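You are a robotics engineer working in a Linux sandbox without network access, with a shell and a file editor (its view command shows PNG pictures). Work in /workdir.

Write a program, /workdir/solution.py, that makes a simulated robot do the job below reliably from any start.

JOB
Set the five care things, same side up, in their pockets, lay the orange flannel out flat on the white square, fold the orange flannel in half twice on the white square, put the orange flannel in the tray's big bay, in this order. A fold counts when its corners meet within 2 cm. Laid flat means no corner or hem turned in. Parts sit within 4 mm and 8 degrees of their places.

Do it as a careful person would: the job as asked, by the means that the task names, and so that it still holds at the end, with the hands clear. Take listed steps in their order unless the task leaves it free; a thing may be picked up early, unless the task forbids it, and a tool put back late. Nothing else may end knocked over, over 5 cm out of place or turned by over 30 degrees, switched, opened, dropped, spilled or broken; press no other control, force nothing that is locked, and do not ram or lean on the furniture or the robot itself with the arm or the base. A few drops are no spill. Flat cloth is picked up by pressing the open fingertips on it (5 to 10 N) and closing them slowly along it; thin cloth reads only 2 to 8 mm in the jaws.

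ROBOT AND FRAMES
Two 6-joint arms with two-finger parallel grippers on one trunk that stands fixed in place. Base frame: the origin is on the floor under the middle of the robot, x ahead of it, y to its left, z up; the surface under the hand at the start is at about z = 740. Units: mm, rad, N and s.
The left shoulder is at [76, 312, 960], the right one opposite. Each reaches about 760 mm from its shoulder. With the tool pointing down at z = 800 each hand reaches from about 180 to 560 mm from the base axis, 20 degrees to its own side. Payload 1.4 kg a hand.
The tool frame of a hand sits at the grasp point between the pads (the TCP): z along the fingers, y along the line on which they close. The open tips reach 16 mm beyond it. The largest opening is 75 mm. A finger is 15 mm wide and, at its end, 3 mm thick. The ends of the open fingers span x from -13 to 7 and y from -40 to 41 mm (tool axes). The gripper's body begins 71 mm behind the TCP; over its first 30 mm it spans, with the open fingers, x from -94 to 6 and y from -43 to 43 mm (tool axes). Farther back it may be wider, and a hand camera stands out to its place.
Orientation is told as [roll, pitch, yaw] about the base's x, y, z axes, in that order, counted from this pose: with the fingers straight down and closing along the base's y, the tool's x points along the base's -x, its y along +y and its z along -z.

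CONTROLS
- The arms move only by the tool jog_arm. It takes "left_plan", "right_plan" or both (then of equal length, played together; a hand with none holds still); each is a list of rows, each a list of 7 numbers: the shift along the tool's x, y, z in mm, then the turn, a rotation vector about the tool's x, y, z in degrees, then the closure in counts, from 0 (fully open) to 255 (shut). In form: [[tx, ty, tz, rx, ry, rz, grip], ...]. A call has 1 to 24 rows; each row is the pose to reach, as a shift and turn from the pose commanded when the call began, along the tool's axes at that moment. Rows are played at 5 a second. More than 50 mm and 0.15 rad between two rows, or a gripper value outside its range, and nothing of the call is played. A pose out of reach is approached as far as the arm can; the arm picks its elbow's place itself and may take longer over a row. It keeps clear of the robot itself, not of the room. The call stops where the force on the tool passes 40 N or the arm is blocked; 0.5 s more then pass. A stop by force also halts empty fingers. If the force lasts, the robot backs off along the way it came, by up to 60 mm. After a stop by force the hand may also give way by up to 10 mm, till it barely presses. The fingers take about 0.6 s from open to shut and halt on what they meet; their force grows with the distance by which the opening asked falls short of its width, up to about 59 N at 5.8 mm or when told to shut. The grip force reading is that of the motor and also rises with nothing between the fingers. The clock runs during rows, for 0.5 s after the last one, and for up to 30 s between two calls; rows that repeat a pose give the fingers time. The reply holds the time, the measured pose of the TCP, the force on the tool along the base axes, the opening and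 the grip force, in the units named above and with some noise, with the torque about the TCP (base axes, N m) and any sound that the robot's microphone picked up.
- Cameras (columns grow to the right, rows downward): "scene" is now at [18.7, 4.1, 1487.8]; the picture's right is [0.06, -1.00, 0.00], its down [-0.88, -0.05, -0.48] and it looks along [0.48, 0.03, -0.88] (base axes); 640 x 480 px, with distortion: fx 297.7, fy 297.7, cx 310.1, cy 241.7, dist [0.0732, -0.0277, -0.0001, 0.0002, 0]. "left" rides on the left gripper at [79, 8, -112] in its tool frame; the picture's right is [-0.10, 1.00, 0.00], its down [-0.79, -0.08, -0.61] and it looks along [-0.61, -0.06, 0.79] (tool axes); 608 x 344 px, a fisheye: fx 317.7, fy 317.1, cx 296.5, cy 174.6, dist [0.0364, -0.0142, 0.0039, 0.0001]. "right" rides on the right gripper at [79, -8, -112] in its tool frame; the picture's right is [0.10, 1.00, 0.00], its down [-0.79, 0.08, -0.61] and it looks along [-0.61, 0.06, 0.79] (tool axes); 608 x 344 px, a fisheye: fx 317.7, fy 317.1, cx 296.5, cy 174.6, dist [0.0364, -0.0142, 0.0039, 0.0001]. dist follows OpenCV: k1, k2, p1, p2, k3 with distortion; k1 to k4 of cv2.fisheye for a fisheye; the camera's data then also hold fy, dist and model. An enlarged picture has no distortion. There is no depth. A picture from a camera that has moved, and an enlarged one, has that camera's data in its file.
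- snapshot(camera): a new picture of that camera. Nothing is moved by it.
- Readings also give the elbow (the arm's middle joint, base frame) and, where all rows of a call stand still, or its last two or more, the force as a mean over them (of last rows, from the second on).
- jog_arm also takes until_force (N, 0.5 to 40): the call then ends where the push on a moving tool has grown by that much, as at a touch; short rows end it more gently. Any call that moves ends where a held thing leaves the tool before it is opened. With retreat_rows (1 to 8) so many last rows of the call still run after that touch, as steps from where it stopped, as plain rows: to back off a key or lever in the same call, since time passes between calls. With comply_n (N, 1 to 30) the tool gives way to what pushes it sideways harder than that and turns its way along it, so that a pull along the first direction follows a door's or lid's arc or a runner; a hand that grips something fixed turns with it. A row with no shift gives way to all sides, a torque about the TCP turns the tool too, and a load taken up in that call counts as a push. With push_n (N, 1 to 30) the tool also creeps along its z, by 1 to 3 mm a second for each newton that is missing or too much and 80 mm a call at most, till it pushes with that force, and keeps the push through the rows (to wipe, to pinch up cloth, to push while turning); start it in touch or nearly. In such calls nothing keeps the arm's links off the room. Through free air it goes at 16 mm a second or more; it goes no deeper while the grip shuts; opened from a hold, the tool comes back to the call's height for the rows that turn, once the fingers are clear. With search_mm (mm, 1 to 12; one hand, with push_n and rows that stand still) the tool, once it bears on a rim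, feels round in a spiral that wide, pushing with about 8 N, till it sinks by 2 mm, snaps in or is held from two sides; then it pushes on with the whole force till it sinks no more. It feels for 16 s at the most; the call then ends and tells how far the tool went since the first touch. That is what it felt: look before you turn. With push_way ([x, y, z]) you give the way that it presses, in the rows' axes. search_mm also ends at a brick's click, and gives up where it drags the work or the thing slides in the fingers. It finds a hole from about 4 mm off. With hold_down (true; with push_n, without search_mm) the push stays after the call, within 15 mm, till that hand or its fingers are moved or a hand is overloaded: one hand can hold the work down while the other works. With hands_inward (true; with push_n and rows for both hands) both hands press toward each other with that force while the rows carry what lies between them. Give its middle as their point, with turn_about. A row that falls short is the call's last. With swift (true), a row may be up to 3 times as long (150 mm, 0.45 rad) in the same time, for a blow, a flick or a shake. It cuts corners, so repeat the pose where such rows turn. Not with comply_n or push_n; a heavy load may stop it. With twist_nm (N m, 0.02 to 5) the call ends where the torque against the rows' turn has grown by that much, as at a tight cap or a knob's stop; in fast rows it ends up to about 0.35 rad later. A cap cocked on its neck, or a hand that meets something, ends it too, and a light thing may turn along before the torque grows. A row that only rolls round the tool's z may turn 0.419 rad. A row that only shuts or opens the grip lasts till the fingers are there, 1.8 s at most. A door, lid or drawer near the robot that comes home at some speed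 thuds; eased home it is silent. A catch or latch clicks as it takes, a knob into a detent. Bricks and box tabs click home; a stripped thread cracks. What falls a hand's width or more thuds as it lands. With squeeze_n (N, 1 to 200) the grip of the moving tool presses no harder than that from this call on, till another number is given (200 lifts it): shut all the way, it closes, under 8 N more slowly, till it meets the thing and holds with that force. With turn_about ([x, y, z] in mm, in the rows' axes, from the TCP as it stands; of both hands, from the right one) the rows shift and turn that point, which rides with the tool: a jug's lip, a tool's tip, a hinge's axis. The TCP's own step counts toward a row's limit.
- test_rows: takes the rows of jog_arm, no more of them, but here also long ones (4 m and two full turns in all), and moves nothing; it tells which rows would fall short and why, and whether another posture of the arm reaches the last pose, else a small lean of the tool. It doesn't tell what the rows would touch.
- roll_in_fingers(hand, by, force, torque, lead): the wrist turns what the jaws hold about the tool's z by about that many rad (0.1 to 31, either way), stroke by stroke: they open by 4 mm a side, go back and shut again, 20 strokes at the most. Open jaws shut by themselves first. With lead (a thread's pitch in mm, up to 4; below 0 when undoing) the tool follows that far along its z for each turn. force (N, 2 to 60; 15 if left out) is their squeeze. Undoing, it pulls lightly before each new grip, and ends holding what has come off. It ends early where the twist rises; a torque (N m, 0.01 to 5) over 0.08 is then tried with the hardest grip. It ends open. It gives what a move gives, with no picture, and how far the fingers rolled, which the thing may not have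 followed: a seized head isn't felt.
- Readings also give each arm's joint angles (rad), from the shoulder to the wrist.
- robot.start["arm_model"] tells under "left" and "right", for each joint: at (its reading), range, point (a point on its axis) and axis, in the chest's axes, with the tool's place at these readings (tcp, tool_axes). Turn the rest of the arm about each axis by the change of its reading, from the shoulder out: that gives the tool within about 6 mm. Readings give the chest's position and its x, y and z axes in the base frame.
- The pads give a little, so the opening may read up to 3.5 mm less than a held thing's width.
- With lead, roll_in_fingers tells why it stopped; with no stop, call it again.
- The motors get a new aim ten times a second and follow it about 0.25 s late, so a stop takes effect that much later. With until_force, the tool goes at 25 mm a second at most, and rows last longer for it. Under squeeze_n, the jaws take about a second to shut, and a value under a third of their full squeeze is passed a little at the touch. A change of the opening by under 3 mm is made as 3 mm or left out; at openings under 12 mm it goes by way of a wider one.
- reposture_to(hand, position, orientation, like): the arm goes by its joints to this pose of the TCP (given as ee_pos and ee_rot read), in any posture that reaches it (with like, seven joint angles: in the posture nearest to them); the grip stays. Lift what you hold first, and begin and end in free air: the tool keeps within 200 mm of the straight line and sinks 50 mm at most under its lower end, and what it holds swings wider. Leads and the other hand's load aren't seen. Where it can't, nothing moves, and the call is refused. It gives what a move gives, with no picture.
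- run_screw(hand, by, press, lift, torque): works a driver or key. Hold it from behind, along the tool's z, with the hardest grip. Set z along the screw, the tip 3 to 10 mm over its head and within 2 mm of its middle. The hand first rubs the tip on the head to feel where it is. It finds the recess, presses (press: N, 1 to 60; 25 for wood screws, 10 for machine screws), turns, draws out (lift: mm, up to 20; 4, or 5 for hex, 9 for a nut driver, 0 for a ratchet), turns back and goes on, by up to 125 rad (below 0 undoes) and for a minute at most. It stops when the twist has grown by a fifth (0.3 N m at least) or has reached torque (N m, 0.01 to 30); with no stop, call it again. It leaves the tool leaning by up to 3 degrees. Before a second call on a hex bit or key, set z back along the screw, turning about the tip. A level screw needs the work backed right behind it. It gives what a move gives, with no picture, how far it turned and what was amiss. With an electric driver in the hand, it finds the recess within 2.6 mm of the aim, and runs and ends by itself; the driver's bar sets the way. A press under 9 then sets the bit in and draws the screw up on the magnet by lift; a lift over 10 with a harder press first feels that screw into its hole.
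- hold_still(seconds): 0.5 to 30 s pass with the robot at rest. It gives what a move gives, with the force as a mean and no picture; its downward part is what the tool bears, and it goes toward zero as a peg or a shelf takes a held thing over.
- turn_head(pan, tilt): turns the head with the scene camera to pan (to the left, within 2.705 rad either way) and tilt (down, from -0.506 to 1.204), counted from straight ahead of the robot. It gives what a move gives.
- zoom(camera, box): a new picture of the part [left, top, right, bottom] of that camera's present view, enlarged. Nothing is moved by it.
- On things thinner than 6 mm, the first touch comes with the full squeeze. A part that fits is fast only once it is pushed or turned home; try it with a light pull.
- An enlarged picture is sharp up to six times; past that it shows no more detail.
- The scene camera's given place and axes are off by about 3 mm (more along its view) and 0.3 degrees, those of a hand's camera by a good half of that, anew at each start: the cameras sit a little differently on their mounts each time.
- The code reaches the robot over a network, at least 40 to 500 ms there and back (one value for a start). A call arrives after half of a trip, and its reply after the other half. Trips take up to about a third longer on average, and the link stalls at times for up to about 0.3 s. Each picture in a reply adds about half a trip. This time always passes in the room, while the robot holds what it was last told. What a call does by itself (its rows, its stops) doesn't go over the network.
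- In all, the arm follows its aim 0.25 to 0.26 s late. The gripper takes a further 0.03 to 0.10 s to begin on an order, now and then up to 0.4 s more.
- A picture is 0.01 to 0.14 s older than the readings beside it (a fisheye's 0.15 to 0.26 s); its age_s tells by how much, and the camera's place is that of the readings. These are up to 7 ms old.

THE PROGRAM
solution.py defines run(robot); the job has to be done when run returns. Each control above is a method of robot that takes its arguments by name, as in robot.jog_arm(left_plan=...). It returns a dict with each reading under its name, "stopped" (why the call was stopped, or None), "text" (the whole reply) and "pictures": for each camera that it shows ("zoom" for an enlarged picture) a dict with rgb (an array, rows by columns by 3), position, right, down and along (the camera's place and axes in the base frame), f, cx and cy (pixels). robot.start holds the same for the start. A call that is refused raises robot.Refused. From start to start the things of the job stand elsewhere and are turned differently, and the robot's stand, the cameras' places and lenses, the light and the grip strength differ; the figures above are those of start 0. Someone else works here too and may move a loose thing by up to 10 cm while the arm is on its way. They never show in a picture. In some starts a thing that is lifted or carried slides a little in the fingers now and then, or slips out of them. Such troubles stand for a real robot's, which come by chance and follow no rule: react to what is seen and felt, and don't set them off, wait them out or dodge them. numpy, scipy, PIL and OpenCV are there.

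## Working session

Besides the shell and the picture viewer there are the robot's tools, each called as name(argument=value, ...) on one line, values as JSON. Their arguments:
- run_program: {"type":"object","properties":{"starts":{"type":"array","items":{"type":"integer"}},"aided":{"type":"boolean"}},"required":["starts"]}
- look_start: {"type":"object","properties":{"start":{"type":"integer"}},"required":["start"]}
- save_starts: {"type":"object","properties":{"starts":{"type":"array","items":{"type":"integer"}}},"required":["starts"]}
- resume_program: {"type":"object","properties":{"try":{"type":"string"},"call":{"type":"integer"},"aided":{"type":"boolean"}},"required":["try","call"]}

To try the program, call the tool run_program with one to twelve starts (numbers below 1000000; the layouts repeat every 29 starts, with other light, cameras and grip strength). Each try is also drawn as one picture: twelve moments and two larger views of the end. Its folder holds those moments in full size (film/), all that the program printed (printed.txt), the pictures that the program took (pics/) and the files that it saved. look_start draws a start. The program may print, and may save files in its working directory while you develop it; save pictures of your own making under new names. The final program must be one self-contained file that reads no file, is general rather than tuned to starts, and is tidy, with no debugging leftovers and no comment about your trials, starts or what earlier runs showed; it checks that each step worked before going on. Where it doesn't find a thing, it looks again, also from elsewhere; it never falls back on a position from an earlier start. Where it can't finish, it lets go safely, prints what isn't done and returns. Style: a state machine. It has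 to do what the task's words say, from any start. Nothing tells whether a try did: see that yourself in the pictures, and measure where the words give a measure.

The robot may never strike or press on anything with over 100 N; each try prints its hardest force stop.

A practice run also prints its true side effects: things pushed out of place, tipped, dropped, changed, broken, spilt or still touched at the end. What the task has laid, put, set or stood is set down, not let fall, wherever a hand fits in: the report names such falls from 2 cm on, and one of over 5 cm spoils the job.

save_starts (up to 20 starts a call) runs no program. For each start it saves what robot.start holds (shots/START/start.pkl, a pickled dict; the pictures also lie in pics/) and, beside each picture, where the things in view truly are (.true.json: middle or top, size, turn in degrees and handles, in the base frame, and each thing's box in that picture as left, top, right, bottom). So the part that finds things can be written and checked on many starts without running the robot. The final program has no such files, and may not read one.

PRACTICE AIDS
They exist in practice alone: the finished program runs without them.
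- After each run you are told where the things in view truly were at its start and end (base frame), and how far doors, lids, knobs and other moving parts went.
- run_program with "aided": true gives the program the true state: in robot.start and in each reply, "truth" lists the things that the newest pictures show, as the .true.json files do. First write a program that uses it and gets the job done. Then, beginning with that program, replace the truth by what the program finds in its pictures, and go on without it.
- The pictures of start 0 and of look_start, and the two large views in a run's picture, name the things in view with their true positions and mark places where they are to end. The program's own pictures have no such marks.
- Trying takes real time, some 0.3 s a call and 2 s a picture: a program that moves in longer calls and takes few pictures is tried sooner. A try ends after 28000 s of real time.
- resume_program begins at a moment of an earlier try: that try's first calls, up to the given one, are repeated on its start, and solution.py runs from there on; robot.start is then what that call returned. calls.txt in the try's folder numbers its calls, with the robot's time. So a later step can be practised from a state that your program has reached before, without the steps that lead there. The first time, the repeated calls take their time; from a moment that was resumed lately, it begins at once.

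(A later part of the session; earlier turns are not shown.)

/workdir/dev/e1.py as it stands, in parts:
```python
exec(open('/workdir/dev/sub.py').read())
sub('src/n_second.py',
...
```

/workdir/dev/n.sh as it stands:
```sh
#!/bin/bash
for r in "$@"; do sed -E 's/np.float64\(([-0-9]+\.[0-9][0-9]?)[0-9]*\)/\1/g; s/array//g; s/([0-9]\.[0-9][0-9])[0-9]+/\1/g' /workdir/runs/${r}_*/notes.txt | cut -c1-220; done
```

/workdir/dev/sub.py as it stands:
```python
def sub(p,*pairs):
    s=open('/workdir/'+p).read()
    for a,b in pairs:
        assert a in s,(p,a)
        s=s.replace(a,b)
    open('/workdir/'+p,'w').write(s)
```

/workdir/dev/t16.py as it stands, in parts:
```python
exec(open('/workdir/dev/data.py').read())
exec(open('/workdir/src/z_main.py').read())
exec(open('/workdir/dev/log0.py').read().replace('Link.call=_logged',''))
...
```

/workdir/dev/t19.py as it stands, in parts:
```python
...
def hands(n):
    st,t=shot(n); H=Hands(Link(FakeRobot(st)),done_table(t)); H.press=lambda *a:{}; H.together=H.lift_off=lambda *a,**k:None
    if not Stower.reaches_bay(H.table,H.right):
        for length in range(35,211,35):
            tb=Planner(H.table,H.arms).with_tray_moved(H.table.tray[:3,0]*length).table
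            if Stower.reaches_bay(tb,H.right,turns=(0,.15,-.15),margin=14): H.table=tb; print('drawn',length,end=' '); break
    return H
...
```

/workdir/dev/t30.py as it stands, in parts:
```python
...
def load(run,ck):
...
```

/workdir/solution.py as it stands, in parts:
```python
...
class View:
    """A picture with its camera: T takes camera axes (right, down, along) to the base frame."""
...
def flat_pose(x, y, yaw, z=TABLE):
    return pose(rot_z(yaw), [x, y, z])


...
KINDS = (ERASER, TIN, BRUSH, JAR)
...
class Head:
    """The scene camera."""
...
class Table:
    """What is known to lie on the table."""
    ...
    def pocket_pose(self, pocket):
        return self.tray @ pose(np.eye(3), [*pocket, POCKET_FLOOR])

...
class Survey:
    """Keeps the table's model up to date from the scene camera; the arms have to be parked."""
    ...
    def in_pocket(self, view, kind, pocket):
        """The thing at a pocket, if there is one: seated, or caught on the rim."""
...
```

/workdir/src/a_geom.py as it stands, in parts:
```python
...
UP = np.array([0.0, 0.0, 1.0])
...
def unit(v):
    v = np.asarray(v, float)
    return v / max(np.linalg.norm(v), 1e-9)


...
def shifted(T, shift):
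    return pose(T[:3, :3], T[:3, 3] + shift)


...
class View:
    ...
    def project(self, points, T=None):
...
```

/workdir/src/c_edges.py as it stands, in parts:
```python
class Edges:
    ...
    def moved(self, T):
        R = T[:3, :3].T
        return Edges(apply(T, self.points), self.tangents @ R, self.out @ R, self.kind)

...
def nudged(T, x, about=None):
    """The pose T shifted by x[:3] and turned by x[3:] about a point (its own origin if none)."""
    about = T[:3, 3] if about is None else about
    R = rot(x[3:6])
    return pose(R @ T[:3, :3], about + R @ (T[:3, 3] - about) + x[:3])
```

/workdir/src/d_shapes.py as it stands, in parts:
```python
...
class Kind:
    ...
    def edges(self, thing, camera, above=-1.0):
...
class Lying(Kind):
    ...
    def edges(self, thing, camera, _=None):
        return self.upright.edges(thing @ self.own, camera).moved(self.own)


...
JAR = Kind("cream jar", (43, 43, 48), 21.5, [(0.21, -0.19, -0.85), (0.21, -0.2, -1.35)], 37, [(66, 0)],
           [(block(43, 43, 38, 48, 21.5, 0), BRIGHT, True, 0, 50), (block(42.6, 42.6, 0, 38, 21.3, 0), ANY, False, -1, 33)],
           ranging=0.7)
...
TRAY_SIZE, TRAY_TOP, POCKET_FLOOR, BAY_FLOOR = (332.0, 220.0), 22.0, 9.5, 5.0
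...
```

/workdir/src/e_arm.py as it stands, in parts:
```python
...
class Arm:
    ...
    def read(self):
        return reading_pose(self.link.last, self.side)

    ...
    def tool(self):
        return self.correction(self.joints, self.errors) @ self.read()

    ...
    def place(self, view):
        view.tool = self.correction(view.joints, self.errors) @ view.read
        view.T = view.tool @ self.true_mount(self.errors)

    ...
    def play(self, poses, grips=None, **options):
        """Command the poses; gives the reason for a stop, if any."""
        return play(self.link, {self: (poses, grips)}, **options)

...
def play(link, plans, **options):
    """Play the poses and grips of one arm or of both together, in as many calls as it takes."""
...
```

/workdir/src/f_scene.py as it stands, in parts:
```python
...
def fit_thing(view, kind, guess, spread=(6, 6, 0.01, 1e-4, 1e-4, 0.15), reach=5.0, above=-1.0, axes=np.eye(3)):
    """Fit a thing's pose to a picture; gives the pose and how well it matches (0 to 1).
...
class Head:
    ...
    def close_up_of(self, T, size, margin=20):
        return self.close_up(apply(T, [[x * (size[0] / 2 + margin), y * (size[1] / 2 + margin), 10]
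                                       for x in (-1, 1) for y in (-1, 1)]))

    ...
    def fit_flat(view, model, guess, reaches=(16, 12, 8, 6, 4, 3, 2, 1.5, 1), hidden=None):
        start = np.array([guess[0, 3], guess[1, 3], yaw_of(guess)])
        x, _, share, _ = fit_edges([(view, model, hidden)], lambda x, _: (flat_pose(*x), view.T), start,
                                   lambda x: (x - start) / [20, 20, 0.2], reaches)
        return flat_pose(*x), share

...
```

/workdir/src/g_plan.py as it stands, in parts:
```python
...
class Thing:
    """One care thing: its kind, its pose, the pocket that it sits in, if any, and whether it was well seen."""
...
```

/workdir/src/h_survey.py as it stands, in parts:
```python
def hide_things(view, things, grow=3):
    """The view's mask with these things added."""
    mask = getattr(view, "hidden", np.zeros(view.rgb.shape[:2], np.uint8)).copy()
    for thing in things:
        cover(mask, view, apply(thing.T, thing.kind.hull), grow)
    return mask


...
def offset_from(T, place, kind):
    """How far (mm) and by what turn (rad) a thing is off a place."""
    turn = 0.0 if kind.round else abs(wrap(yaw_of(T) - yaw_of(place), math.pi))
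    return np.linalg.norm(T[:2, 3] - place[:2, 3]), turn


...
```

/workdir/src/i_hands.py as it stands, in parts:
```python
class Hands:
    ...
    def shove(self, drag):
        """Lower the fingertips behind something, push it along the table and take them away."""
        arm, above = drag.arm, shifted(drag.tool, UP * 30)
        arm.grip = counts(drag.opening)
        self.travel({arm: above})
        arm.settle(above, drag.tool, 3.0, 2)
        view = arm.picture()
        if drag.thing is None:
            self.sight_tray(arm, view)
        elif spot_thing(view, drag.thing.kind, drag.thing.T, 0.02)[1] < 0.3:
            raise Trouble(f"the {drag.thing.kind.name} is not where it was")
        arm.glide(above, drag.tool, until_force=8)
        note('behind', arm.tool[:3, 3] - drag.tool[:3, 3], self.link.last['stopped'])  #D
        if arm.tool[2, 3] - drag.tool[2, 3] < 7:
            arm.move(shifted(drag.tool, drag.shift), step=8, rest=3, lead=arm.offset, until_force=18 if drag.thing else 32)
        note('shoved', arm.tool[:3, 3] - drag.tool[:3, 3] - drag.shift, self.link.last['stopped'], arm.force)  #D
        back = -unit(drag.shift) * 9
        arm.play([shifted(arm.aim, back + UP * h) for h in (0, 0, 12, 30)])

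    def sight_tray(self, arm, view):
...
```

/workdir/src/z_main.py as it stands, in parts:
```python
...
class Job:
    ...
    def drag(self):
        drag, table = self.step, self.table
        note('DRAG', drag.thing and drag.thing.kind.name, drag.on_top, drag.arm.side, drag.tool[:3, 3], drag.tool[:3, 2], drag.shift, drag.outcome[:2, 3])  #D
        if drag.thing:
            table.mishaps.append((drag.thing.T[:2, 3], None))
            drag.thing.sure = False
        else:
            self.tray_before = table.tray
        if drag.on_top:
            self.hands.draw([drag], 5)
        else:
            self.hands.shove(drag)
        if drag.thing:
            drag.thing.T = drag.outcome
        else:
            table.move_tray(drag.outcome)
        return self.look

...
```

```bash
cd /workdir && sed -n 150,372p src/g_plan.py; cat src/h_survey.py | sed -n 1,123p
```

```text
    """Finds the easiest ways to get things into their pockets."""

    RELAY_COST, AWKWARD, HARD_TO_TAKE = 1.0, 2.2, 4.2

    def __init__(self, table, arms):
        self.table, self.arms, self.known = table, arms, {}

    def berth(self, arm, thing, grasp, T, leaving):
        """The cost and the hand's heading of the best way to take or leave a thing at the pose, or None."""
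        key = (arm.side, id(thing), grasp.key, T.tobytes(), leaving)
            near = np.linalg.norm(T[:2, 3] - arm.kin.foot) < 545 + 230 * abs(grasp.tilt)
            options = [(grasp.cost(self.table, arm, thing, T, heading, leaving), heading)
                       for heading in (grasp.headings(arm, T) if near else [])]
            self.known[key] = min((option for option in options if option[0] is not None), default=None)

    def ease(self, thing, T, leaving):
        """The least cost of taking or leaving a thing at a pose."""
        options = [(self.berth(arm, thing, grasp, T, leaving), grasp)
                   for arm in self.arms for grasp, _ in Grasp.pairs(thing.kind, thing.kind)]
        return min((berth[0] + 4 * grasp.tilt ** 2 for berth, grasp in options if berth), default=math.inf)

    def leg(self, thing, start, goal, after, pocket=None):
        best = None
        for arm in self.arms:
            for grasps in Grasp.pairs(thing.kind, after):
                cost = 0.2 * grasps[0].across + grasps[0].tilt ** 2 * (4 if pocket else 1.5)
                take = (best is None or cost < best.cost) and self.berth(arm, thing, grasps[0], start, False)
                leave = take and self.berth(arm, thing, grasps[1], goal, True)
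                if leave and (best is None or cost + take[0] + leave[0] < best.cost):
                    best = Leg(cost + take[0] + leave[0], arm, thing, grasps, (take[1], leave[1]), goal, pocket)
        return best

    def nearest_arm(self, T):
        return min(self.arms, key=lambda arm: np.linalg.norm(T[:2, 3] - arm.kin.foot))

    def free_poses(self, thing, kind, arms, turns):
        """Free places on the table that suit the arms, the handiest first."""
        places = []
        for x, y, _ in ground_grid((250, -480), (620, 481), TABLE, 30.0).reshape(-1, 3):
            strain = sum((max(0, abs(np.linalg.norm([x, y] - arm.kin.foot) - 390) - 60) / 100) ** 2 for arm in arms)
            bearing = np.mean([arm.bearing((x, y)) for arm in arms])
            for rank, turn in enumerate(turns if strain < 6 else ()):
                T = flat_pose(x, y, bearing + math.pi / 2 + turn)
                room = self.table.room(apply(T, kind.hull), thing)
                if room > 18:
                    detour = np.linalg.norm(T[:2, 3] - thing.T[:2, 3]) / 2000
                    places.append((strain + (max(0, 55 - room) / 30) ** 2 + 0.05 * rank + detour, len(places), T))
        places = [T for _, _, T in sorted(places)]
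        return places[:4] + places[4:60:5] + places[60:300:21]

    def two_legs(self, thing, places, after, goal, goal_kind, pocket):
        firsts = []
        for T in places:
            first = self.leg(thing, thing.T, T, after)
            second = first and self.leg(thing, T, T if goal is None else goal, goal_kind, pocket)
            if second:
                first.cost += second.cost + self.RELAY_COST
                firsts.append(first)
                if len(firsts) == 3:
                    break
        return firsts

    def to_pocket(self, thing):
        """The first leg of the easiest way into a free pocket, with the cost of the whole way; or None."""
        legs, kind = [], thing.kind
        for pocket in self.table.free_pockets(kind):
            goal = self.table.pocket_pose(pocket)
            direct = self.leg(thing, thing.T, goal, kind, pocket)
            legs += [direct] if direct else []
            least = self.ease(thing, goal, True) + self.RELAY_COST
            if least < min((leg.cost for leg in legs), default=math.inf):
                arms = [self.nearest_arm(thing.T), self.nearest_arm(goal)]
                places = self.free_poses(thing, kind, arms, (0.0,) if kind.round else (0.0, 0.5, -0.5))
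                legs += self.two_legs(thing, places, kind, goal, kind, pocket)
        return min(legs, key=lambda leg: leg.cost, default=None)

    def set_upright(self, thing):
        """The leg that rights a thing that lies on its side, or that turns it so that it can be righted."""
        kind, arms = thing.kind, [self.nearest_arm(thing.T)]
        quarter = math.pi / 2
        for T in self.free_poses(thing, kind.upright, arms, (0.0,) if kind.upright.round else (0.0, quarter)):
            leg = self.leg(thing, thing.T, T, kind.upright)
            if leg:
                return leg
        places = self.free_poses(thing, kind, arms, (0.0, quarter, -quarter))
        return min(self.two_legs(thing, places, kind, None, kind.upright, None), key=lambda leg: leg.cost, default=None)

    def sweeps(self, arm, tool, shift, opening, *skip):
        """Whether the arm can take its fingertips along the shift without the hand meeting anything else."""
        if any(arm.easy_joints(shifted(tool, move), 0.42) is None for move in (0, UP * 30, shift, shift + UP * 30)):
            return False
        points = apply(tool, hand_points(opening))
        return self.table.clearance(np.vstack([points + shift * s for s in np.linspace(0, 1, 6)]), *skip) > 2

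    def drag_thing(self, thing, contact, shift):
        """The plainest way to move a thing by the contact point: from behind, or pressing on its top or far edge."""
        postures = [(0.0, tilt, 0.0) for tilt in np.arange(0, 0.85, 0.12)]
        postures += [(side * math.pi / 2, 0.0, -side * lean) for side in (1, -1) for lean in np.arange(0, 1.15, 0.14)]
        arm, on_top = self.nearest_arm(thing.T), contact[2] > thing.kind.height - 5
        for roll, tilt, lean in sorted(postures, key=lambda p: abs(p[0]) / 2 + p[1] + abs(p[2])):
            R, opening = tool_axes(arm.bearing(thing.T[:3, 3]) + roll, tilt, lean), 4.0 if roll or on_top else 18.0
            for gap in (0,) if on_top else (12, 20, 28, 36):
                tool, way = pose(R, apply(thing.T, contact) - unit(shift) * gap - R @ TIP), shift + unit(shift) * gap
                if on_top or self.table.clearance(apply(tool, hand_points(opening))) > 7:
                    if self.sweeps(arm, tool, way, opening, thing):
                        drag = Drag(arm, tool, way, opening)
                        drag.thing, drag.on_top = thing, on_top
                        return drag
                    break
        return None

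    def draw_nearer(self, thing):
        """A drag that brings a thing to where it is easier to take, or turns it so; or None."""
        kind, arm, options = thing.kind, self.nearest_arm(thing.T), []
        for turn in np.radians([0, 25, -25, 50, -50, 75, -75]):
            way = -rot_z(arm.bearing(thing.T[:3, 3]) + turn)[:, 0]
            contacts, back = [(np.array([0, 0, kind.height]), 4.0)] * (kind is TIN), -way @ thing.T[:3, :3]
            for along in (0, 40, -40) if kind is BRUSH else (0,):
                line = [0, along, 10] + np.arange(70.0)[:, None] * back
                side = line[(plan_distance(line, kind.size, kind.corner) > 0).argmax()]
                contacts += [(side, 0.2 + 0.3 * abs(turn)), (side + back * 12 + UP * (kind.height - 14), 2 + abs(turn))]
            for contact, cost in contacts:
                for i, T in enumerate(pushed(thing.T, kind.size, contact, way * (45 if kind is BRUSH else 135))):
                    if self.table.room(apply(T, kind.hull), thing) < min(12, 4 * i + 3):
                        break
                    if i % 3 == 2:
                        ease = min(self.ease(thing, T, False), 9) + np.linalg.norm(T[:2, 3] - arm.kin.foot) / 500
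                        options.append((cost + ease + i / 8, len(options), contact, way * 15 * (i + 1), T))
        drags = ((self.drag_thing(thing, contact, shift), outcome) for _, _, contact, shift, outcome in sorted(options))
        failed = sum(np.linalg.norm(place - thing.T[:2, 3]) < 20 for place, way in self.table.mishaps if way is None)
        drags = list(itertools.islice((pair for pair in drags if pair[0]), 3 * failed + 1))
        if not drags or failed > 3:
            return None
        drag, drag.outcome = drags[-1]
        return drag

    def tray_can_go(self, shift):
        outline = apply(self.table.tray, box_edges(0, 0, 0, *TRAY_SIZE, 0, step=12).points)
        seated = [thing for thing in self.table.things if self.table.on_tray(thing.T[:3, 3])]
        at_first = self.table.room(outline, "tray", *seated)
        sweep = np.vstack([outline + shift * s for s in np.linspace(0.2, 1, 9)])
        return self.table.room(sweep, "tray", *seated) > min(10, at_first - 1)

    def tray_drag(self, push):
        """A drag that pushes the tray by one of its walls with the fingers spread; push: along one of its axes."""
        tray, way = self.table.tray, unit(push)
        if not self.tray_can_go(tray[:3, :3] @ push):
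            return None
        outside = TRAY_BALANCE * abs(way[1]) - way * [*TRAY_SIZE, 0] / 2
        inside = BAY_CENTRE + [50 * abs(way[1]), 0, 0] + way * [*BAY_SIZE, 0] / 2
        seated = [thing for thing in self.table.things if thing.pocket]
        for tilt in (0, 0.12, -0.12, 0.24, -0.24, 0.36, -0.36, 0.48, 0.6, 0.72):
            for arm, wall, gap in itertools.product(self.arms, [outside] + [inside] * self.table.bay_empty, (14, 22, 30)):
                point = apply(tray, wall - way * gap + UP * 13)
                bearing = arm.bearing(point)
                tool = tips_at(point, bearing + wrap(yaw_of(tray) + math.pi / 2 * abs(way[1]) - bearing, math.pi), tilt)
                points = apply(inverse(tray) @ tool, hand_points(70.0))
                spare = ((wall - points[points[:, 2] < TRAY_TOP + 2]) @ way).min()
                shift = tray[:3, :3] @ (push + way * spare)
                if self.table.clearance(apply(tray, points)) > 6 and self.sweeps(arm, tool, shift, 70.0, "tray", *seated):
                    drag = Drag(arm, tool, shift, 70.0)
                    drag.outcome = tray @ pose(np.eye(3), push)
                    return drag
        return None

    def with_tray_moved(self, shift):
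        table = copy.copy(self.table)
        table.things = [copy.copy(thing) if thing.pocket else thing for thing in table.things]
        table.move_tray(shifted(table.tray, shift))
        return Planner(table, self.arms)

    def draw_tray(self, suits):
        """The shortest drag of the tray toward the robot after which the planner's table suits; or None."""
        for length, way in itertools.product(range(35, 211, 35), ([-1, 0, 0], [1, 0, 0], [0, -1, 0], [0, 1, 0])):
            shift = self.table.tray[:3, :3] @ way * length
            if shift[0] < 0 and self.tray_can_go(shift) and suits(self.with_tray_moved(shift)):
                drag = self.tray_drag(np.array(way) * length)
                if drag:
                    return drag
        return None

    def pocket_ease(self, thing):
        """The least cost of leaving the thing in one of its free pockets."""
        return min(self.ease(thing, self.table.pocket_pose(pocket), True) for pocket in self.table.free_pockets(thing.kind))

    def tray_back(self, shift):
        """A short drag that takes the tray on along the larger part of the shift, or along the other; or None."""
        parts = sorted(np.diag(shift @ self.table.tray[:3, :3]), key=np.linalg.norm, reverse=True)
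        parts = [part for part in parts if np.linalg.norm(part) > 14 and np.linalg.norm(shift) > 25]
        drags = (self.tray_drag(part * min(1, 85 / np.linalg.norm(part))) for part in parts)
        return next((drag for drag in drags if drag), None)

    def next_step(self, things):
        """A leg or a drag that brings one of the things on, the earlier ones first; or None."""
        awkward = []
        for thing in things:
            if self.ease(thing, thing.T, False) > self.HARD_TO_TAKE:
                step = self.draw_nearer(thing)
            elif thing.kind.upright is not thing.kind:
                step = self.set_upright(thing)
            elif self.pocket_ease(thing) > self.AWKWARD:
                step = self.draw_tray(lambda after: after.pocket_ease(thing) < self.AWKWARD - 0.7)
            else:
                step = self.to_pocket(thing)
            if step:
                return step
            awkward.append(thing)
        steps = (self.set_upright(thing) if thing.kind.upright is not thing.kind
                 else self.to_pocket(thing) or self.out_of_the_way(thing) for thing in awkward)
        return next((step for step in steps if step), None)

    def out_of_the_way(self, thing):
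        """A leg that clears the table between the tray and the robot of a thing whose pocket is out of reach."""
        def in_the_way(T):
            return abs(T[1, 3] - self.table.tray[1, 3]) < 270
        if in_the_way(thing.T):
            for T in self.free_poses(thing, thing.kind, self.arms, (0.0,)):
                leg = not in_the_way(T) and self.leg(thing, thing.T, T, thing.kind)
                if leg:
                    return leg
        return None
def hide_things(view, things, grow=3):
    """The view's mask with these things added."""
    mask = getattr(view, "hidden", np.zeros(view.rgb.shape[:2], np.uint8)).copy()
    for thing in things:
        cover(mask, view, apply(thing.T, thing.kind.hull), grow)
    return mask


def largest_part(mask):
    labels, count = ndimage.label(mask)
    return labels == 1 + np.bincount(labels.ravel())[1:].argmax() if count else labels > 0


def offset_from(T, place, kind):
    """How far (mm) and by what turn (rad) a thing is off a place."""
    turn = 0.0 if kind.round else abs(wrap(yaw_of(T) - yaw_of(place), math.pi))
    return np.linalg.norm(T[:2, 3] - place[:2, 3]), turn


def fits_around(view, kind, guess, spread):
    """Fits of a thing from a guess; one that lies on its side is tried with its top every way."""
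    if kind.upright is kind:
        return [fit_thing(view, kind, guess, spread)]
    return [fit_thing(view, kind, guess @ pose(rot_z(turn), [0, 0, 0]), spread[:5] + (0.3,), 7.0)
            for turn in np.arange(8) * math.pi / 4]


class Survey:
    """Keeps the table's model up to date from the scene camera; the arms have to be parked."""

    def __init__(self, head, table):
        self.head, self.table = head, table

    def all(self):
        self.head.overview()
        view = self.tray()
        self.cloth()
        found = [thing for kind in KINDS for pocket in kind.pockets for thing in self.in_pocket(view, kind, pocket)]
        for kind in (BRUSH, TIN, JAR, ERASER):
            while sum(thing.kind.upright is kind for thing in found) < len(kind.pockets):
                thing = self.loose(kind, found)
                if thing is None:
                    break
                found.append(thing)
        self.table.things = found

    def tray(self):
        view = self.head.close_up_of(self.table.tray, TRAY_SIZE)
        hidden = hide_things(view, [thing for thing in self.table.things if thing.pocket])
        tray, share = self.head.fit_flat(view, tray_edges, self.table.tray, (8, 6, 4, 3, 2, 1.5, 1), hidden)
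        note('tray', tray[:2, 3], math.degrees(yaw_of(tray)), share)  #D
        if share < 0.55:
            other, other_share, other_view = self.head.find_tray()
            if other_share > share:
                tray, share, view = other, other_share, other_view
        if share < 0.3:
            raise Missing("the tray is not to be seen")
        self.table.tray = tray
        return view

    def cloth(self):
        grid = ground_grid(self.head.TABLE_LOW, self.head.TABLE_HIGH, TABLE + 4, 3.0)
        mask = largest_part(from_above(self.head.wide, cloth_mask(self.head.wide), grid) > 127)
        if mask.sum() > 200:
            (x, y), (length, width), turn = cv2.minAreaRect(np.float32(grid[mask][:, :2]))
            self.table.cloth = (flat_pose(x, y, math.radians(turn)), (length + 8, width + 8, 18.0))

    def in_pocket(self, view, kind, pocket):
        """The thing at a pocket, if there is one: seated, or caught on the rim."""
        place, rim = self.table.pocket_pose(pocket), TRAY_TOP - POCKET_FLOOR
        T, match = fit_thing(view, kind, place, reach=3.0, above=rim + 1)
        off, turn = offset_from(T, place, kind)
        if match > 0.3: note('pocket', kind.name, off, math.degrees(turn), match)  #D
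        if match > 0.7 and off < 3.2 and turn < 0.1:
            return [Thing(kind, T, pocket)]
        caught = [place @ nudged(np.eye(4), [*way * 2, rim / 2, *way[::-1] * [1, -1] * rim / kind.size[1::-1], 0])
                  for way in np.array([[1, 0], [-1, 0], [0, 1], [0, -1]])] + [shifted(place, UP * rim)]
        fits = [fit_thing(view, kind, guess, (3, 3, 1.5, 0.05, 0.05, 0.1), 4.0, rim) for guess in caught] if match > 0.25 else []
        if fits: note('caught', [(offset_from(T, place, kind)[0].round(1), round(m, 2)) for T, m in fits])  #D
        T, match = max(fits, key=lambda fit: fit[1] - offset_from(fit[0], place, kind)[0] / 40, default=(None, 0))
        return [Thing(kind, T)] if match > 0.7 else []

    def support(self, T):
        """The height of what a thing at this place would stand on."""
        local = apply(inverse(self.table.tray), T[:3, 3])
        if plan_distance(local, TRAY_SIZE, 8) > 0:
            return 0.0
        return BAY_FLOOR if plan_distance(local - BAY_CENTRE, BAY_SIZE, 0) < -15 else TRAY_TOP - 3

    def loose(self, kind, found):
        """One more thing of the kind, apart from those found; or None."""
        head, known = self.head, [thing for thing in self.table.things if thing.kind.upright is kind]
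        guesses = [likely_places(head.wide, shape, head.TABLE_LOW, head.TABLE_HIGH, 5) for shape in [kind] + kind.lying[:1]]
        guesses = [T for rank in range(5) for places in guesses for T in places[rank:rank + 1]]
        best, tried = (0.5, None), []
        for guess in guesses + [thing.T for thing in known]:
            if any(thing.covers(guess[:3, 3], 8) for thing in found) or any(np.linalg.norm(guess[:2, 3] - p) < 20 for p in tried):
                continue
            for thing in known:
                if thing.sure and thing.T is not guess and np.all(offset_from(guess, thing.T, kind) < np.array([7, 0.2])):
                    return thing
            tried.append(guess[:2, 3])
            match, thing = self.closer_look(kind, guess)
            if match > best[0] and not any(other.covers(thing.T[:3, 3], 8) for other in found):
                best = (match, thing)
            if best[0] > 0.7:
                break
        return best[1]

    def closer_look(self, kind, near):
        view, base = self.head.close_up_of(near, kind.size, 45), self.support(near)
        spread = (6, 6, 4, 0.2, 0.2, 0.15) if base else (6, 6, 0.01, 1e-4, 1e-4, 0.15)
        best = (0.0, None)
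        for shape in [kind] + kind.lying:
            for guess in likely_places(view, shape, near[:2, 3] - 75, near[:2, 3] + 75, 1, base, 1.5):
                for T, match in fits_around(view, shape, guess, spread):
                    note('look', shape.name, shape.size, T[:3, 3], math.degrees(yaw_of(T)), match)  #D
                    match -= 0 if shape is kind else 0.1
                    if match > best[0]:
                        best = (match, Thing(shape, T, sure=match > 0.8 and base == 0))
            if best[0] > 0.88:
                break
        return best
```

View /workdir/runs/168_start131/film.png

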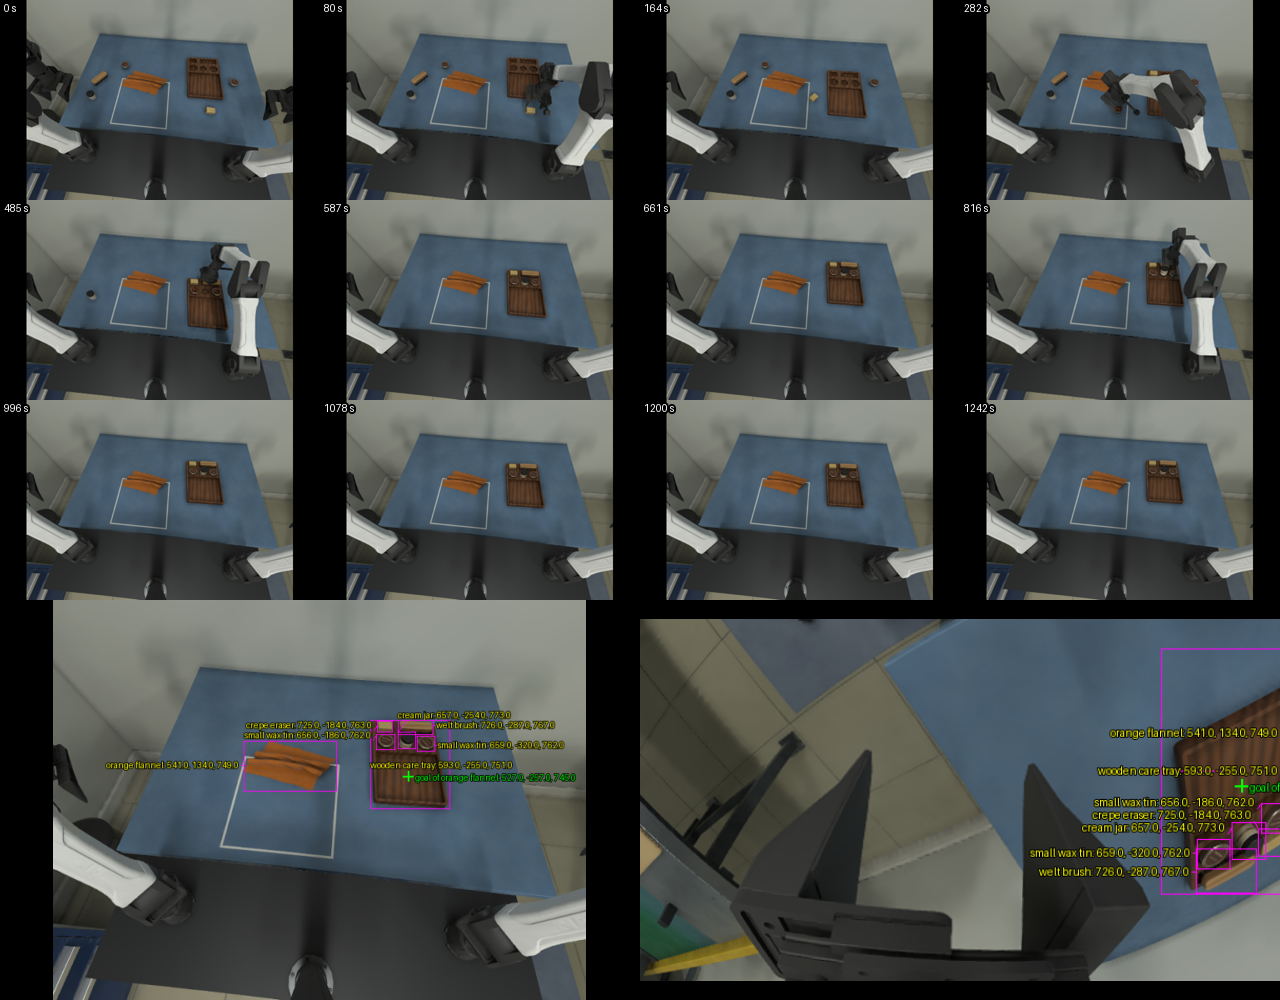

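```bash
cd /workdir && cat > dev/e3.py <<'EOF'
exec(open('/workdir/dev/sub.py').read())
sub('src/h_survey.py',
("""    def tray(self):
        view = self.head.close_up_of(self.table.tray, TRAY_SIZE)
        hidden = hide_things(view, [thing for thing in self.table.things if thing.pocket])
        tray, share = self.head.fit_flat(view, tray_edges, self.table.tray, (8, 6, 4, 3, 2, 1.5, 1), hidden)
""","""    def fit_tray(self, view, shift):
        \"\"\"The tray's pose and how well it matches, fitted from so far beside its last known place.\"\"\"
        hidden = hide_things(view, [Thing(thing.kind, shifted(thing.T, shift)) for thing in self.table.things if thing.pocket])
        return self.head.fit_flat(view, tray_edges, shifted(self.table.tray, shift), (8, 6, 4, 3, 2, 1.5, 1), hidden)

    def tray(self):
        view = self.head.close_up_of(self.table.tray, TRAY_SIZE)
        tray, share = self.fit_tray(view, np.zeros(3))
        if share < 0.8:
            fits = [self.fit_tray(view, self.table.tray[:3, axis] * step) for axis in (0, 1) for step in (-27, -18, -9, 9, 18, 27)]
            tray, share = max([(tray, share + 0.01)] + fits, key=lambda fit: fit[1])
"""))
sub('src/i_hands.py',
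('''"""Lower the fingertips behind something, push it along the table and take them away."""''','''"""Lower the fingertips behind something, push it along the table and take them away.
        Gives the shift by which they fell short."""'''),
("""        back = -unit(drag.shift) * 9
        arm.play([shifted(arm.aim, back + UP * h) for h in (0, 0, 12, 30)])
""","""        way = unit(drag.shift)
        short = (drag.tool[:3, 3] + drag.shift - arm.tool[:3, 3]) @ way
        arm.play([shifted(arm.aim, UP * h - way * 9) for h in (0, 0, 12, 30)])
        return way * np.clip(short, 0, 40)
"""))
sub('src/z_main.py',
("""        else:
            self.hands.shove(drag)
""","""        else:
            drag.outcome = shifted(drag.outcome, -self.hands.shove(drag))
"""))
EOF
python3 dev/e3.py; python3 dev/final.py; sed -n '/^class Head/,/^class /p' src/f_scene.py | head -110; ls runs/168_start131/pics | sed -n 95,104p; sed -n '/^class Thing/,/^class /p' src/*.py | head -14
```

```text
2912 lines; longest 153
class Head:
    """The scene camera."""

    TABLE_LOW, TABLE_HIGH = (190.0, -720.0), (900.0, 720.0)

    def __init__(self, link):
        self.link, self.error, self.wide = link, np.eye(4), None

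    def turn(self, pan, tilt, square=None):
        """Look another way; a square that was found before keeps the places that are known from then good."""
        self.link.call("turn_head", pan=pan, tilt=tilt)
        if square is not None:
            self.overview()
            seen, share, _ = self.find_square()
            if share > 0.45:
                self.error = square @ inverse(seen) @ self.error

    def overview(self):
        self.wide = View(self.link.call("snapshot", camera="scene")["pictures"]["scene"])
        self.wide.T = self.error @ self.wide.T
        self.wide.table = table_colour(self.wide)
        return self.wide

    def close_up(self, points):
        """An enlarged picture that shows all these points."""
        pixels = self.wide.project(np.asarray(points, float))
        low, high = pixels.min(0), pixels.max(0)
        half = min(79, math.ceil(max(14, *((high - low) / [8, 6] + 1)))) * np.array([4, 3])
        middle = np.clip((low + high) / 2, half, [640, 480] - half).round()
        box = [int(v) for v in (*(middle - half), *(middle + half))]
        view = View(self.link.call("zoom", camera="scene", box=box)["pictures"]["zoom"])
        view.T, view.table = self.error @ view.T, self.wide.table
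        return view

    def close_up_of(self, T, size, margin=20):
        return self.close_up(apply(T, [[x * (size[0] / 2 + margin), y * (size[1] / 2 + margin), 10]
                                       for x in (-1, 1) for y in (-1, 1)]))

    def guess_tray(self):
        grid = ground_grid(self.TABLE_LOW, self.TABLE_HIGH, TABLE + 14, 5.0)
        image = likeness(from_above(self.wide, tints(self.wide), grid), TRAY_TINT, (0.09, 0.12, 0.5))
        _, x, y, yaw = best_places(image, grid, TRAY_SIZE, 8, np.radians(np.arange(0, 180, 3.0)), 1, ring=(5, 25))[0]
        return flat_pose(x, y, yaw)

    def guess_square(self):
        grid = ground_grid(self.TABLE_LOW, self.TABLE_HIGH, TABLE, 4.0)
        bright = cv2.morphologyEx(np.log(self.wide.rgb.min(2) + np.float32(4)), cv2.MORPH_TOPHAT, np.ones((7, 7)))
        image = np.minimum(from_above(self.wide, bright, grid), 0.5)
        size = (SQUARE_OUTER, SQUARE_OUTER)
        _, x, y, yaw = best_places(image, grid, size, 0, np.radians(np.arange(-45, 45, 2.5)), 1, (-9, 2), (8, 16))[0]
        return flat_pose(x, y, yaw)

    @staticmethod
    def fit_flat(view, model, guess, reaches=(16, 12, 8, 6, 4, 3, 2, 1.5, 1), hidden=None):
        start = np.array([guess[0, 3], guess[1, 3], yaw_of(guess)])
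        x, _, share, _ = fit_edges([(view, model, hidden)], lambda x, _: (flat_pose(*x), view.T), start,
                                   lambda x: (x - start) / [20, 20, 0.2], reaches)
        return flat_pose(*x), share

    def find_tray(self):
        """The tray's pose, how well it matches, and the picture it was fitted in."""
        guess = self.guess_tray()
        view = self.close_up_of(guess, TRAY_SIZE, 30)
        fits = [self.fit_flat(view, tray_edges, guess @ pose(rot_z(turn), [0, 0, 0])) for turn in (0, math.pi)]
        return (*max(fits, key=lambda fit: fit[1]), view)

    def tape_edges(self, square, _):
        """The tape's edges, but for those behind the robot's own platform."""
        return TAPE[apply(square, TAPE.points)[:, 0] > self.TABLE_LOW[0] + 5]

    def find_square(self):
        guess = self.guess_square()
        view = self.close_up_of(guess, (SQUARE_OUTER, SQUARE_OUTER), 30)
        view.hidden = cloth_mask(view, 3)
        fits = [self.fit_flat(view, self.tape_edges, shifted(guess, [x, 0, 0]), (6, 4, 3, 2, 1.5, 1), view.hidden)
                for x in (0, -7, 7, -14, 14, -21, 21)]
        return (*max(fits, key=lambda fit: fit[1]), view)

    def find_fixtures(self):
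        """The poses of the tray and of the square. Their known sizes correct the camera's tilt and height."""
        self.overview()
        tray, tray_share, tray_view = self.find_tray()
        square, square_share, square_view = self.find_square()
        note('fixtures', tray[:2, 3], tray_share, square[:2, 3], math.degrees(yaw_of(square)), square_share)  #D
        if tray_share < 0.45 or square_share < 0.45:
            raise Missing("the tray or the square is not to be seen")
        views = [(tray_view, tray_edges, None), (square_view, self.tape_edges, square_view.hidden)]
        start = np.array([*tray[:2, 3], yaw_of(tray), *square[:2, 3], yaw_of(square), 0, 0, 0])
        pivot = (tray[:3, 3] + square[:3, 3]) / 2

        def camera_error(x):
            return nudged(np.eye(4), [0, 0, x[6], x[7], x[8], 0], pivot)

        x = fit_edges(views, lambda x, i: (flat_pose(*x[3 * i:3 * i + 3]), camera_error(x) @ views[i][0].T), start,
                      lambda x: (x - start) / [10, 10, 0.1, 10, 10, 0.1, 4, 0.005, 0.005], (2, 1.5, 1, 1))[0]
        self.error = camera_error(x) @ self.error
        note('camera', x[:2], x[3:5], math.degrees(x[5]), x[6], np.degrees(x[7:]))  #D
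        return flat_pose(*x[:3]), flat_pose(*x[3:6])
133_right.json
133_right.png
138_right.json
138_right.png
144_scene.json
144_scene.png
145_zoom.json
145_zoom.png
146_zoom.json
146_zoom.png
class Thing:
    """One care thing: its kind, its pose, the pocket that it sits in, if any, and whether it was well seen."""

    def __init__(self, kind, T, pocket=None, sure=False):
        self.kind, self.T, self.pocket, self.sure = kind, T, pocket, sure

    def covers(self, point, margin=0.0):
        return plan_distance(apply(inverse(self.T), point), self.kind.size, self.kind.corner) < margin


class Table:
```

```bash
cd /workdir && cat > dev/t50.py <<'EOF'
import runpy,pickle,glob,json,time,types,numpy as np,cv2
g=runpy.run_path('/workdir/solution.py'); globals().update(g)
st,LOG,_=pickle.load(open('/workdir/runs/168_start131/log.pkl','rb'))
files={}
for f in glob.glob('/workdir/runs/168_start131/pics/*.json'):
    if 'true' in f: continue
    d=json.load(open(f)); files[f]=d
def view_of(i):
    p=LOG[i][2]['pictures']['zoom']
    k=[j for j in range(i+1) if 'zoom' in (LOG[j][2].get('pictures') or {})]
    fs=sorted(glob.glob('/workdir/runs/168_start131/pics/*zoom.png'),key=lambda f:int(f.split('/')[-1].split('_')[0]))
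    return View({**p,'rgb':cv2.imread(fs[len(k)-1])[...,::-1].copy()})
for n,guess,full in ((68,(481.8,-258.8,.92),0),(330,(619.3,-256,.93),1),(368,(558.6,-255.8,1.2),1),(349,(598.6,-256.3,.92),1),(584,(619.7,-252.3,1.4),1),(790,(571.8,-252.5,1.9),1)):
    v=view_of(n-1)
    head=types.SimpleNamespace(close_up_of=lambda *a:v,fit_flat=Head.fit_flat,find_tray=lambda:(None,0,None))
    table=Table(flat_pose(guess[0],guess[1],np.radians(guess[2])),flat_pose(397,130,0))
    table.things=[Thing(k,table.pocket_pose(p),p) for k in KINDS for p in k.pockets]*full
    s=Survey(head,table); t=time.time(); s.tray(); tt=time.time()-t
    table.things=[Thing(k,table.pocket_pose(p),p) for k in KINDS for p in k.pockets]*full
    print(n,guess,table.tray[:2,3].round(1),round(s.fit_tray(v,np.zeros(3))[1],2),round(tt,1),[[bool(th.pocket) for th in s.in_pocket(v,k,p)] for k in KINDS for p in k.pockets])
EOF
timeout 100 python3 dev/t50.py
```

```text
Traceback (most recent call last):
  File "/workdir/dev/t50.py", line 20, in <module>
    print(n,guess,table.tray[:2,3].round(1),round(s.fit_tray(v,np.zeros(3))[1],2),round(tt,1),[[bool(th.pocket) for th in s.in_pocket(v,k,p)] for k in KINDS for p in k.pockets])
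                                                                                                                          ~~~~~~~~~~~^^^^^^^
  File "/workdir/solution.py", line 1461, in in_pocket
    T, match = fit_thing(view, kind, place, reach=3.0, above=rim + 1)
               ~~~~~~~~~^^^^^^^^^^^^^^^^^^^^^^^^^^^^^^^^^^^^^^^^^^^^^
  File "/workdir/solution.py", line 896, in fit_thing
    colour = np.median(from_above(view, tints(view), apply(T, top)), 0)
                                        ~~~~~^^^^^^
  File "/workdir/solution.py", line 821, in tints
    c = np.log(cv2.GaussianBlur(view.rgb.astype(np.float32), (0, 0), 0.7) + 4) - np.float32(view.table)
                                                                                            ^^^^^^^^^^
AttributeError: 'View' object has no attribute 'table'
```

```bash
cd /workdir && sed -i "s|    v=view_of(n-1)|    v=view_of(n-1); v.table=table_colour(View({**LOG[0][2].get('pictures',{}).get('scene',next(r['pictures']['scene'] for _,_,r in LOG if 'scene' in (r.get('pictures') or {}))),'rgb':cv2.imread('/workdir/runs/168_start131/pics/144_scene.png')[...,::-1].copy()}))|; s|LOG\[0\]\[2\].get('pictures',{})|{}|" dev/t50.py && timeout 100 python3 dev/t50.py
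```

```text
68 (481.8, -258.8, 0.92) [ 493.1 -255.5] 0.49 0.4 [[], [], [], [], []]
330 (619.3, -256, 0.93) [ 595.5 -252.5] 0.5 0.3 [[False], [False], [], [], []]
368 (558.6, -255.8, 1.2) [ 574.8 -251.6] 0.5 0.3 [[False], [False], [], [], []]
349 (598.6, -256.3, 0.92) [ 595.5 -252.5] 0.5 0.3 [[False], [False], [], [], []]
584 (619.7, -252.3, 1.4) [ 602.5 -248.8] 0.5 0.3 [[False], [False], [], [], []]
790 (571.8, -252.5, 1.9) [ 588.1 -248.1] 0.5 0.3 [[False], [False], [], [], []]
```

```bash
cd /workdir && grep -E "camera|fixtures" runs/168_start131/notes.txt | head -3; python3 - <<'EOF'
import re
l=[x for x in open('/workdir/runs/168_start131/notes.txt') if ' camera ' in x][0]
n=[float(x) for x in re.findall(r'-?\d+\.\d+',l)]
s=open('/workdir/dev/t50.py').read()
s=s.replace("    head=types",f"    v.T=nudged(np.eye(4),[0,0,{n[5]},np.radians({n[6]}),np.radians({n[7]}),0],np.array([{(n[0]+n[2])/2},{(n[1]+n[3])/2},740]))@v.T\n    head=types")
open('/workdir/dev/t50.py','w').write(s)
EOF
timeout 100 python3 dev/t50.py
```

```text
[5] fixtures [613.06, -254.14] 0.47 [393.45, 132.09] 0.07 0.96
[5] camera [620.57, -257.45] [394.22, 132.32] 0.17 5.25 [-0.36, -0.32]
68 (481.8, -258.8, 0.92) [ 498.6 -258.6] 0.88 0.4 [[], [], [], [], []]
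330 (619.3, -256, 0.93) [ 598.6 -256.3] 0.79 0.3 [[True], [True], [True], [True], []]
368 (558.6, -255.8, 1.2) [ 577.7 -255.4] 0.78 0.3 [[True], [True], [True], [True], []]
349 (598.6, -256.3, 0.92) [ 598.5 -256.3] 0.79 0.3 [[True], [True], [True], [True], []]
584 (619.7, -252.3, 1.4) [ 605.6 -252.6] 0.78 0.3 [[True], [True], [True], [True], []]
790 (571.8, -252.5, 1.9) [ 591.1 -251.9] 0.8 0.3 [[True], [True], [True], [True], []]
```

```bash
cd /workdir && dev/n.sh 168 | grep -E "pocket cream|caught|look cream" | tail -70 | cut -c1-150 | awk 'NR%2==0' | head -40; sed -n '/^def fit_thing/,/^def /p' src/f_scene.py; grep -n -A8 "^JAR" src/d_shapes.py; cat >> dev/t50.py <<'EOF'
    if n==349:
        im=v.rgb[...,::-1].copy(); place=table.pocket_pose(JAR.pockets[0]); rim=TRAY_TOP-POCKET_FLOOR
        T,m=fit_thing(v,JAR,place,reach=3.0,above=rim+1); print(m,offset_from(T,place,JAR))
        u=v.project(JAR.edges(place,v.T,rim+1).moved(place).points); c=u.mean(0).astype(int)
        im=cv2.resize(im[max(0,c[1]-90):c[1]+90,c[0]-120:c[0]+120],None,fx=4,fy=4,interpolation=cv2.INTER_CUBIC)
        raw=im.copy()
        for p in u: cv2.circle(im,tuple(((p-[c[0]-120,max(0,c[1]-90)]+.5)*4).astype(int).tolist()),2,(0,255,0),-1)
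        cv2.imwrite('/workdir/v/j.png',np.hstack([raw,im]))
EOF
timeout 100 python3 dev/t50.py | tail -4
```

```text
[774] look cream jar [43.0, 48.0, 43.0] [302.19, 601.8, 740.0] 89.56 0.22
[774] look cream jar [43.0, 48.0, 43.0] [305.19, 604.11, 740.0] -173.78 0.11
[774] look cream jar [43.0, 48.0, 43.0] [299.85, 601.79, 740.0] -89.7 0.21
[775] look cream jar [43.0, 43.0, 48.0] [671.14, -251.59, 762.4] 2.36 0.55
[775] look cream jar [43.0, 48.0, 43.0] [629.07, -228.57, 758.15] -166.5 0.25
[775] look cream jar [43.0, 48.0, 43.0] [629.32, -239.42, 758.59] -49.4 0.12
[775] look cream jar [43.0, 48.0, 43.0] [628.63, -229.4, 758.72] 28.69 0.18
[775] look cream jar [43.0, 48.0, 43.0] [631.89, -237.98, 758.03] 122.57 0.14
[776] look cream jar [43.0, 48.0, 43.0] [273.49, 573.47, 740.0] -1.82 0.07
[776] look cream jar [43.0, 48.0, 43.0] [274.51, 581.44, 740.0] 86.28 0.15
[776] look cream jar [43.0, 48.0, 43.0] [272.65, 573.48, 740.0] -170.13 0.09
[776] look cream jar [43.0, 48.0, 43.0] [274.22, 581.45, 740.0] -88.91 0.15
[777] look cream jar [43.0, 43.0, 48.0] [253.33, 628.21, 740.0] -0.17 0.01
[777] look cream jar [43.0, 48.0, 43.0] [371.16, 567.7, 740.0] 145.98 0.07
[777] look cream jar [43.0, 48.0, 43.0] [370.61, 567.41, 740.0] -144.94 0.07
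[777] look cream jar [43.0, 48.0, 43.0] [371.42, 571.89, 740.0] -39.13 0.08
[777] look cream jar [43.0, 48.0, 43.0] [371.77, 572.34, 740.0] 39.84 0.04
[778] look cream jar [43.0, 48.0, 43.0] [266.15, 570.99, 740.0] 2.56 0.09
[778] look cream jar [43.0, 48.0, 43.0] [262.78, 574.0, 740.0] 110.2 0.04
[778] look cream jar [43.0, 48.0, 43.0] [263.26, 572.68, 740.0] 166.07 0.15
[778] look cream jar [43.0, 48.0, 43.0] [267.64, 574.67, 740.0] -90.65 0.05
[779] look cream jar [43.0, 43.0, 48.0] [475.25, 600.55, 740.0] 0.39 0.05
[779] look cream jar [43.0, 48.0, 43.0] [391.4, 568.05, 740.0] 146.79 0.07
[779] look cream jar [43.0, 48.0, 43.0] [391.06, 568.23, 740.0] -147.16 0.08
[779] look cream jar [43.0, 48.0, 43.0] [392.0, 570.66, 740.0] -36.03 0.06
[779] look cream jar [43.0, 48.0, 43.0] [393.73, 571.53, 740.0] 37.03 0.06
[780] look cream jar [43.0, 48.0, 43.0] [297.54, 581.64, 740.0] 87.65 0.21
[780] look cream jar [43.0, 48.0, 43.0] [294.06, 574.08, 740.0] 175.13 0.05
[780] look cream jar [43.0, 48.0, 43.0] [297.4, 581.63, 740.0] -85.27 0.16
[780] look cream jar [43.0, 48.0, 43.0] [294.31, 575.37, 740.0] -0.57 0.03
[781] look cream jar [43.0, 48.0, 43.0] [405.14, 582.06, 740.0] 87.39 0.11
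[781] look cream jar [43.0, 48.0, 43.0] [400.93, 573.43, 740.0] 169.82 0.05
[781] look cream jar [43.0, 48.0, 43.0] [402.43, 581.88, 740.0] -85.78 0.14
[781] look cream jar [43.0, 48.0, 43.0] [404.17, 573.79, 740.0] -2.31 0.03
[791] pocket cream jar 3.01 0.0 0.73
def fit_thing(view, kind, guess, spread=(6, 6, 0.01, 1e-4, 1e-4, 0.15), reach=5.0, above=-1.0, axes=np.eye(3)):
    """Fit a thing's pose to a picture; gives the pose and how well it matches (0 to 1).
    spread: how far it may be off the guess, along and about the given axes."""
    scale = view.f[0] / np.linalg.norm(guess[:3, 3] - view.T[:3, 3])
    reaches = [max(1.0, scale * reach * share) for share in (1, 0.7, 0.5, 0.3, 0.2, 0.12, 0.1)]
    views = [(view, lambda thing, camera: kind.edges(thing, camera, above), getattr(view, "hidden", None))]
    middle = apply(guess, [0, 0, kind.grip])
    x, _, share, count = fit_edges(views, lambda x, _: (nudged(guess, x, middle), view.T), np.zeros(6),
                                   lambda x: (x.reshape(2, 3) @ axes).ravel() / spread, reaches)
    T = nudged(guess, x, middle)
    top = ground_grid((-0.3, -0.3), (0.31, 0.31), 1, 0.1).reshape(-1, 3) * kind.size
    colour = np.median(from_above(view, tints(view), apply(T, top)), 0)
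    shade = 1.5 if view.model == "fisheye" else 0.45
    tint = min(1.0, 2 * float(likeness(colour, kind.tint, (0.13, 0.13, shade))))
    return T, share * tint * min(1.0, count / 25)


def spot_thing(view, kind, guess, lean):
68:JAR = Kind("cream jar", (43, 43, 48), 21.5, [(0.21, -0.19, -0.85), (0.21, -0.2, -1.35)], 37, [(66, 0)],
69-           [(block(43, 43, 38, 48, 21.5, 0), BRIGHT, True, 0, 50), (block(42.6, 42.6, 0, 38, 21.3, 0), ANY, False, -1, 33)],
70-           ranging=0.7)
71-ERASER = Kind("crepe eraser", (34, 50, 28), 4, [(0.36, -0.59, 0.45), (0.37, -0.6, 0.15)], 22, [(133, 69.4)],
72-              [(block(34, 50, 0, 28, 4, 4), GOLD, False, -1, 30)])
73-BRUSH = Kind("welt brush", (36, 112, 37), 12, [(0.45, -0.56, 0.2), (0.46, -0.56, -0.1)], 28, [(133, -37.4)],
74-             [(block(36, 112, 17, 37, 12, 5), GOLD, False, 0, 40)], ranging=0.7)
75-KINDS = (ERASER, TIN, BRUSH, JAR)
76-Lying(JAR, 0, [(0.3, -0.33, 0.5), (0.3, -0.33, 0.0)], 21.5)
349 (598.6, -256.3, 0.92) [ 598.5 -256.3] 0.79 0.3 [[True], [True], [True], [True], []]
0.6794871794871795 (np.float64(3.34054238922133), 0.0)
584 (619.7, -252.3, 1.4) [ 605.6 -252.6] 0.78 0.3 [[True], [True], [True], [True], []]
790 (571.8, -252.5, 1.9) [ 591.1 -251.9] 0.8 0.3 [[True], [True], [True], [True], []]
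```

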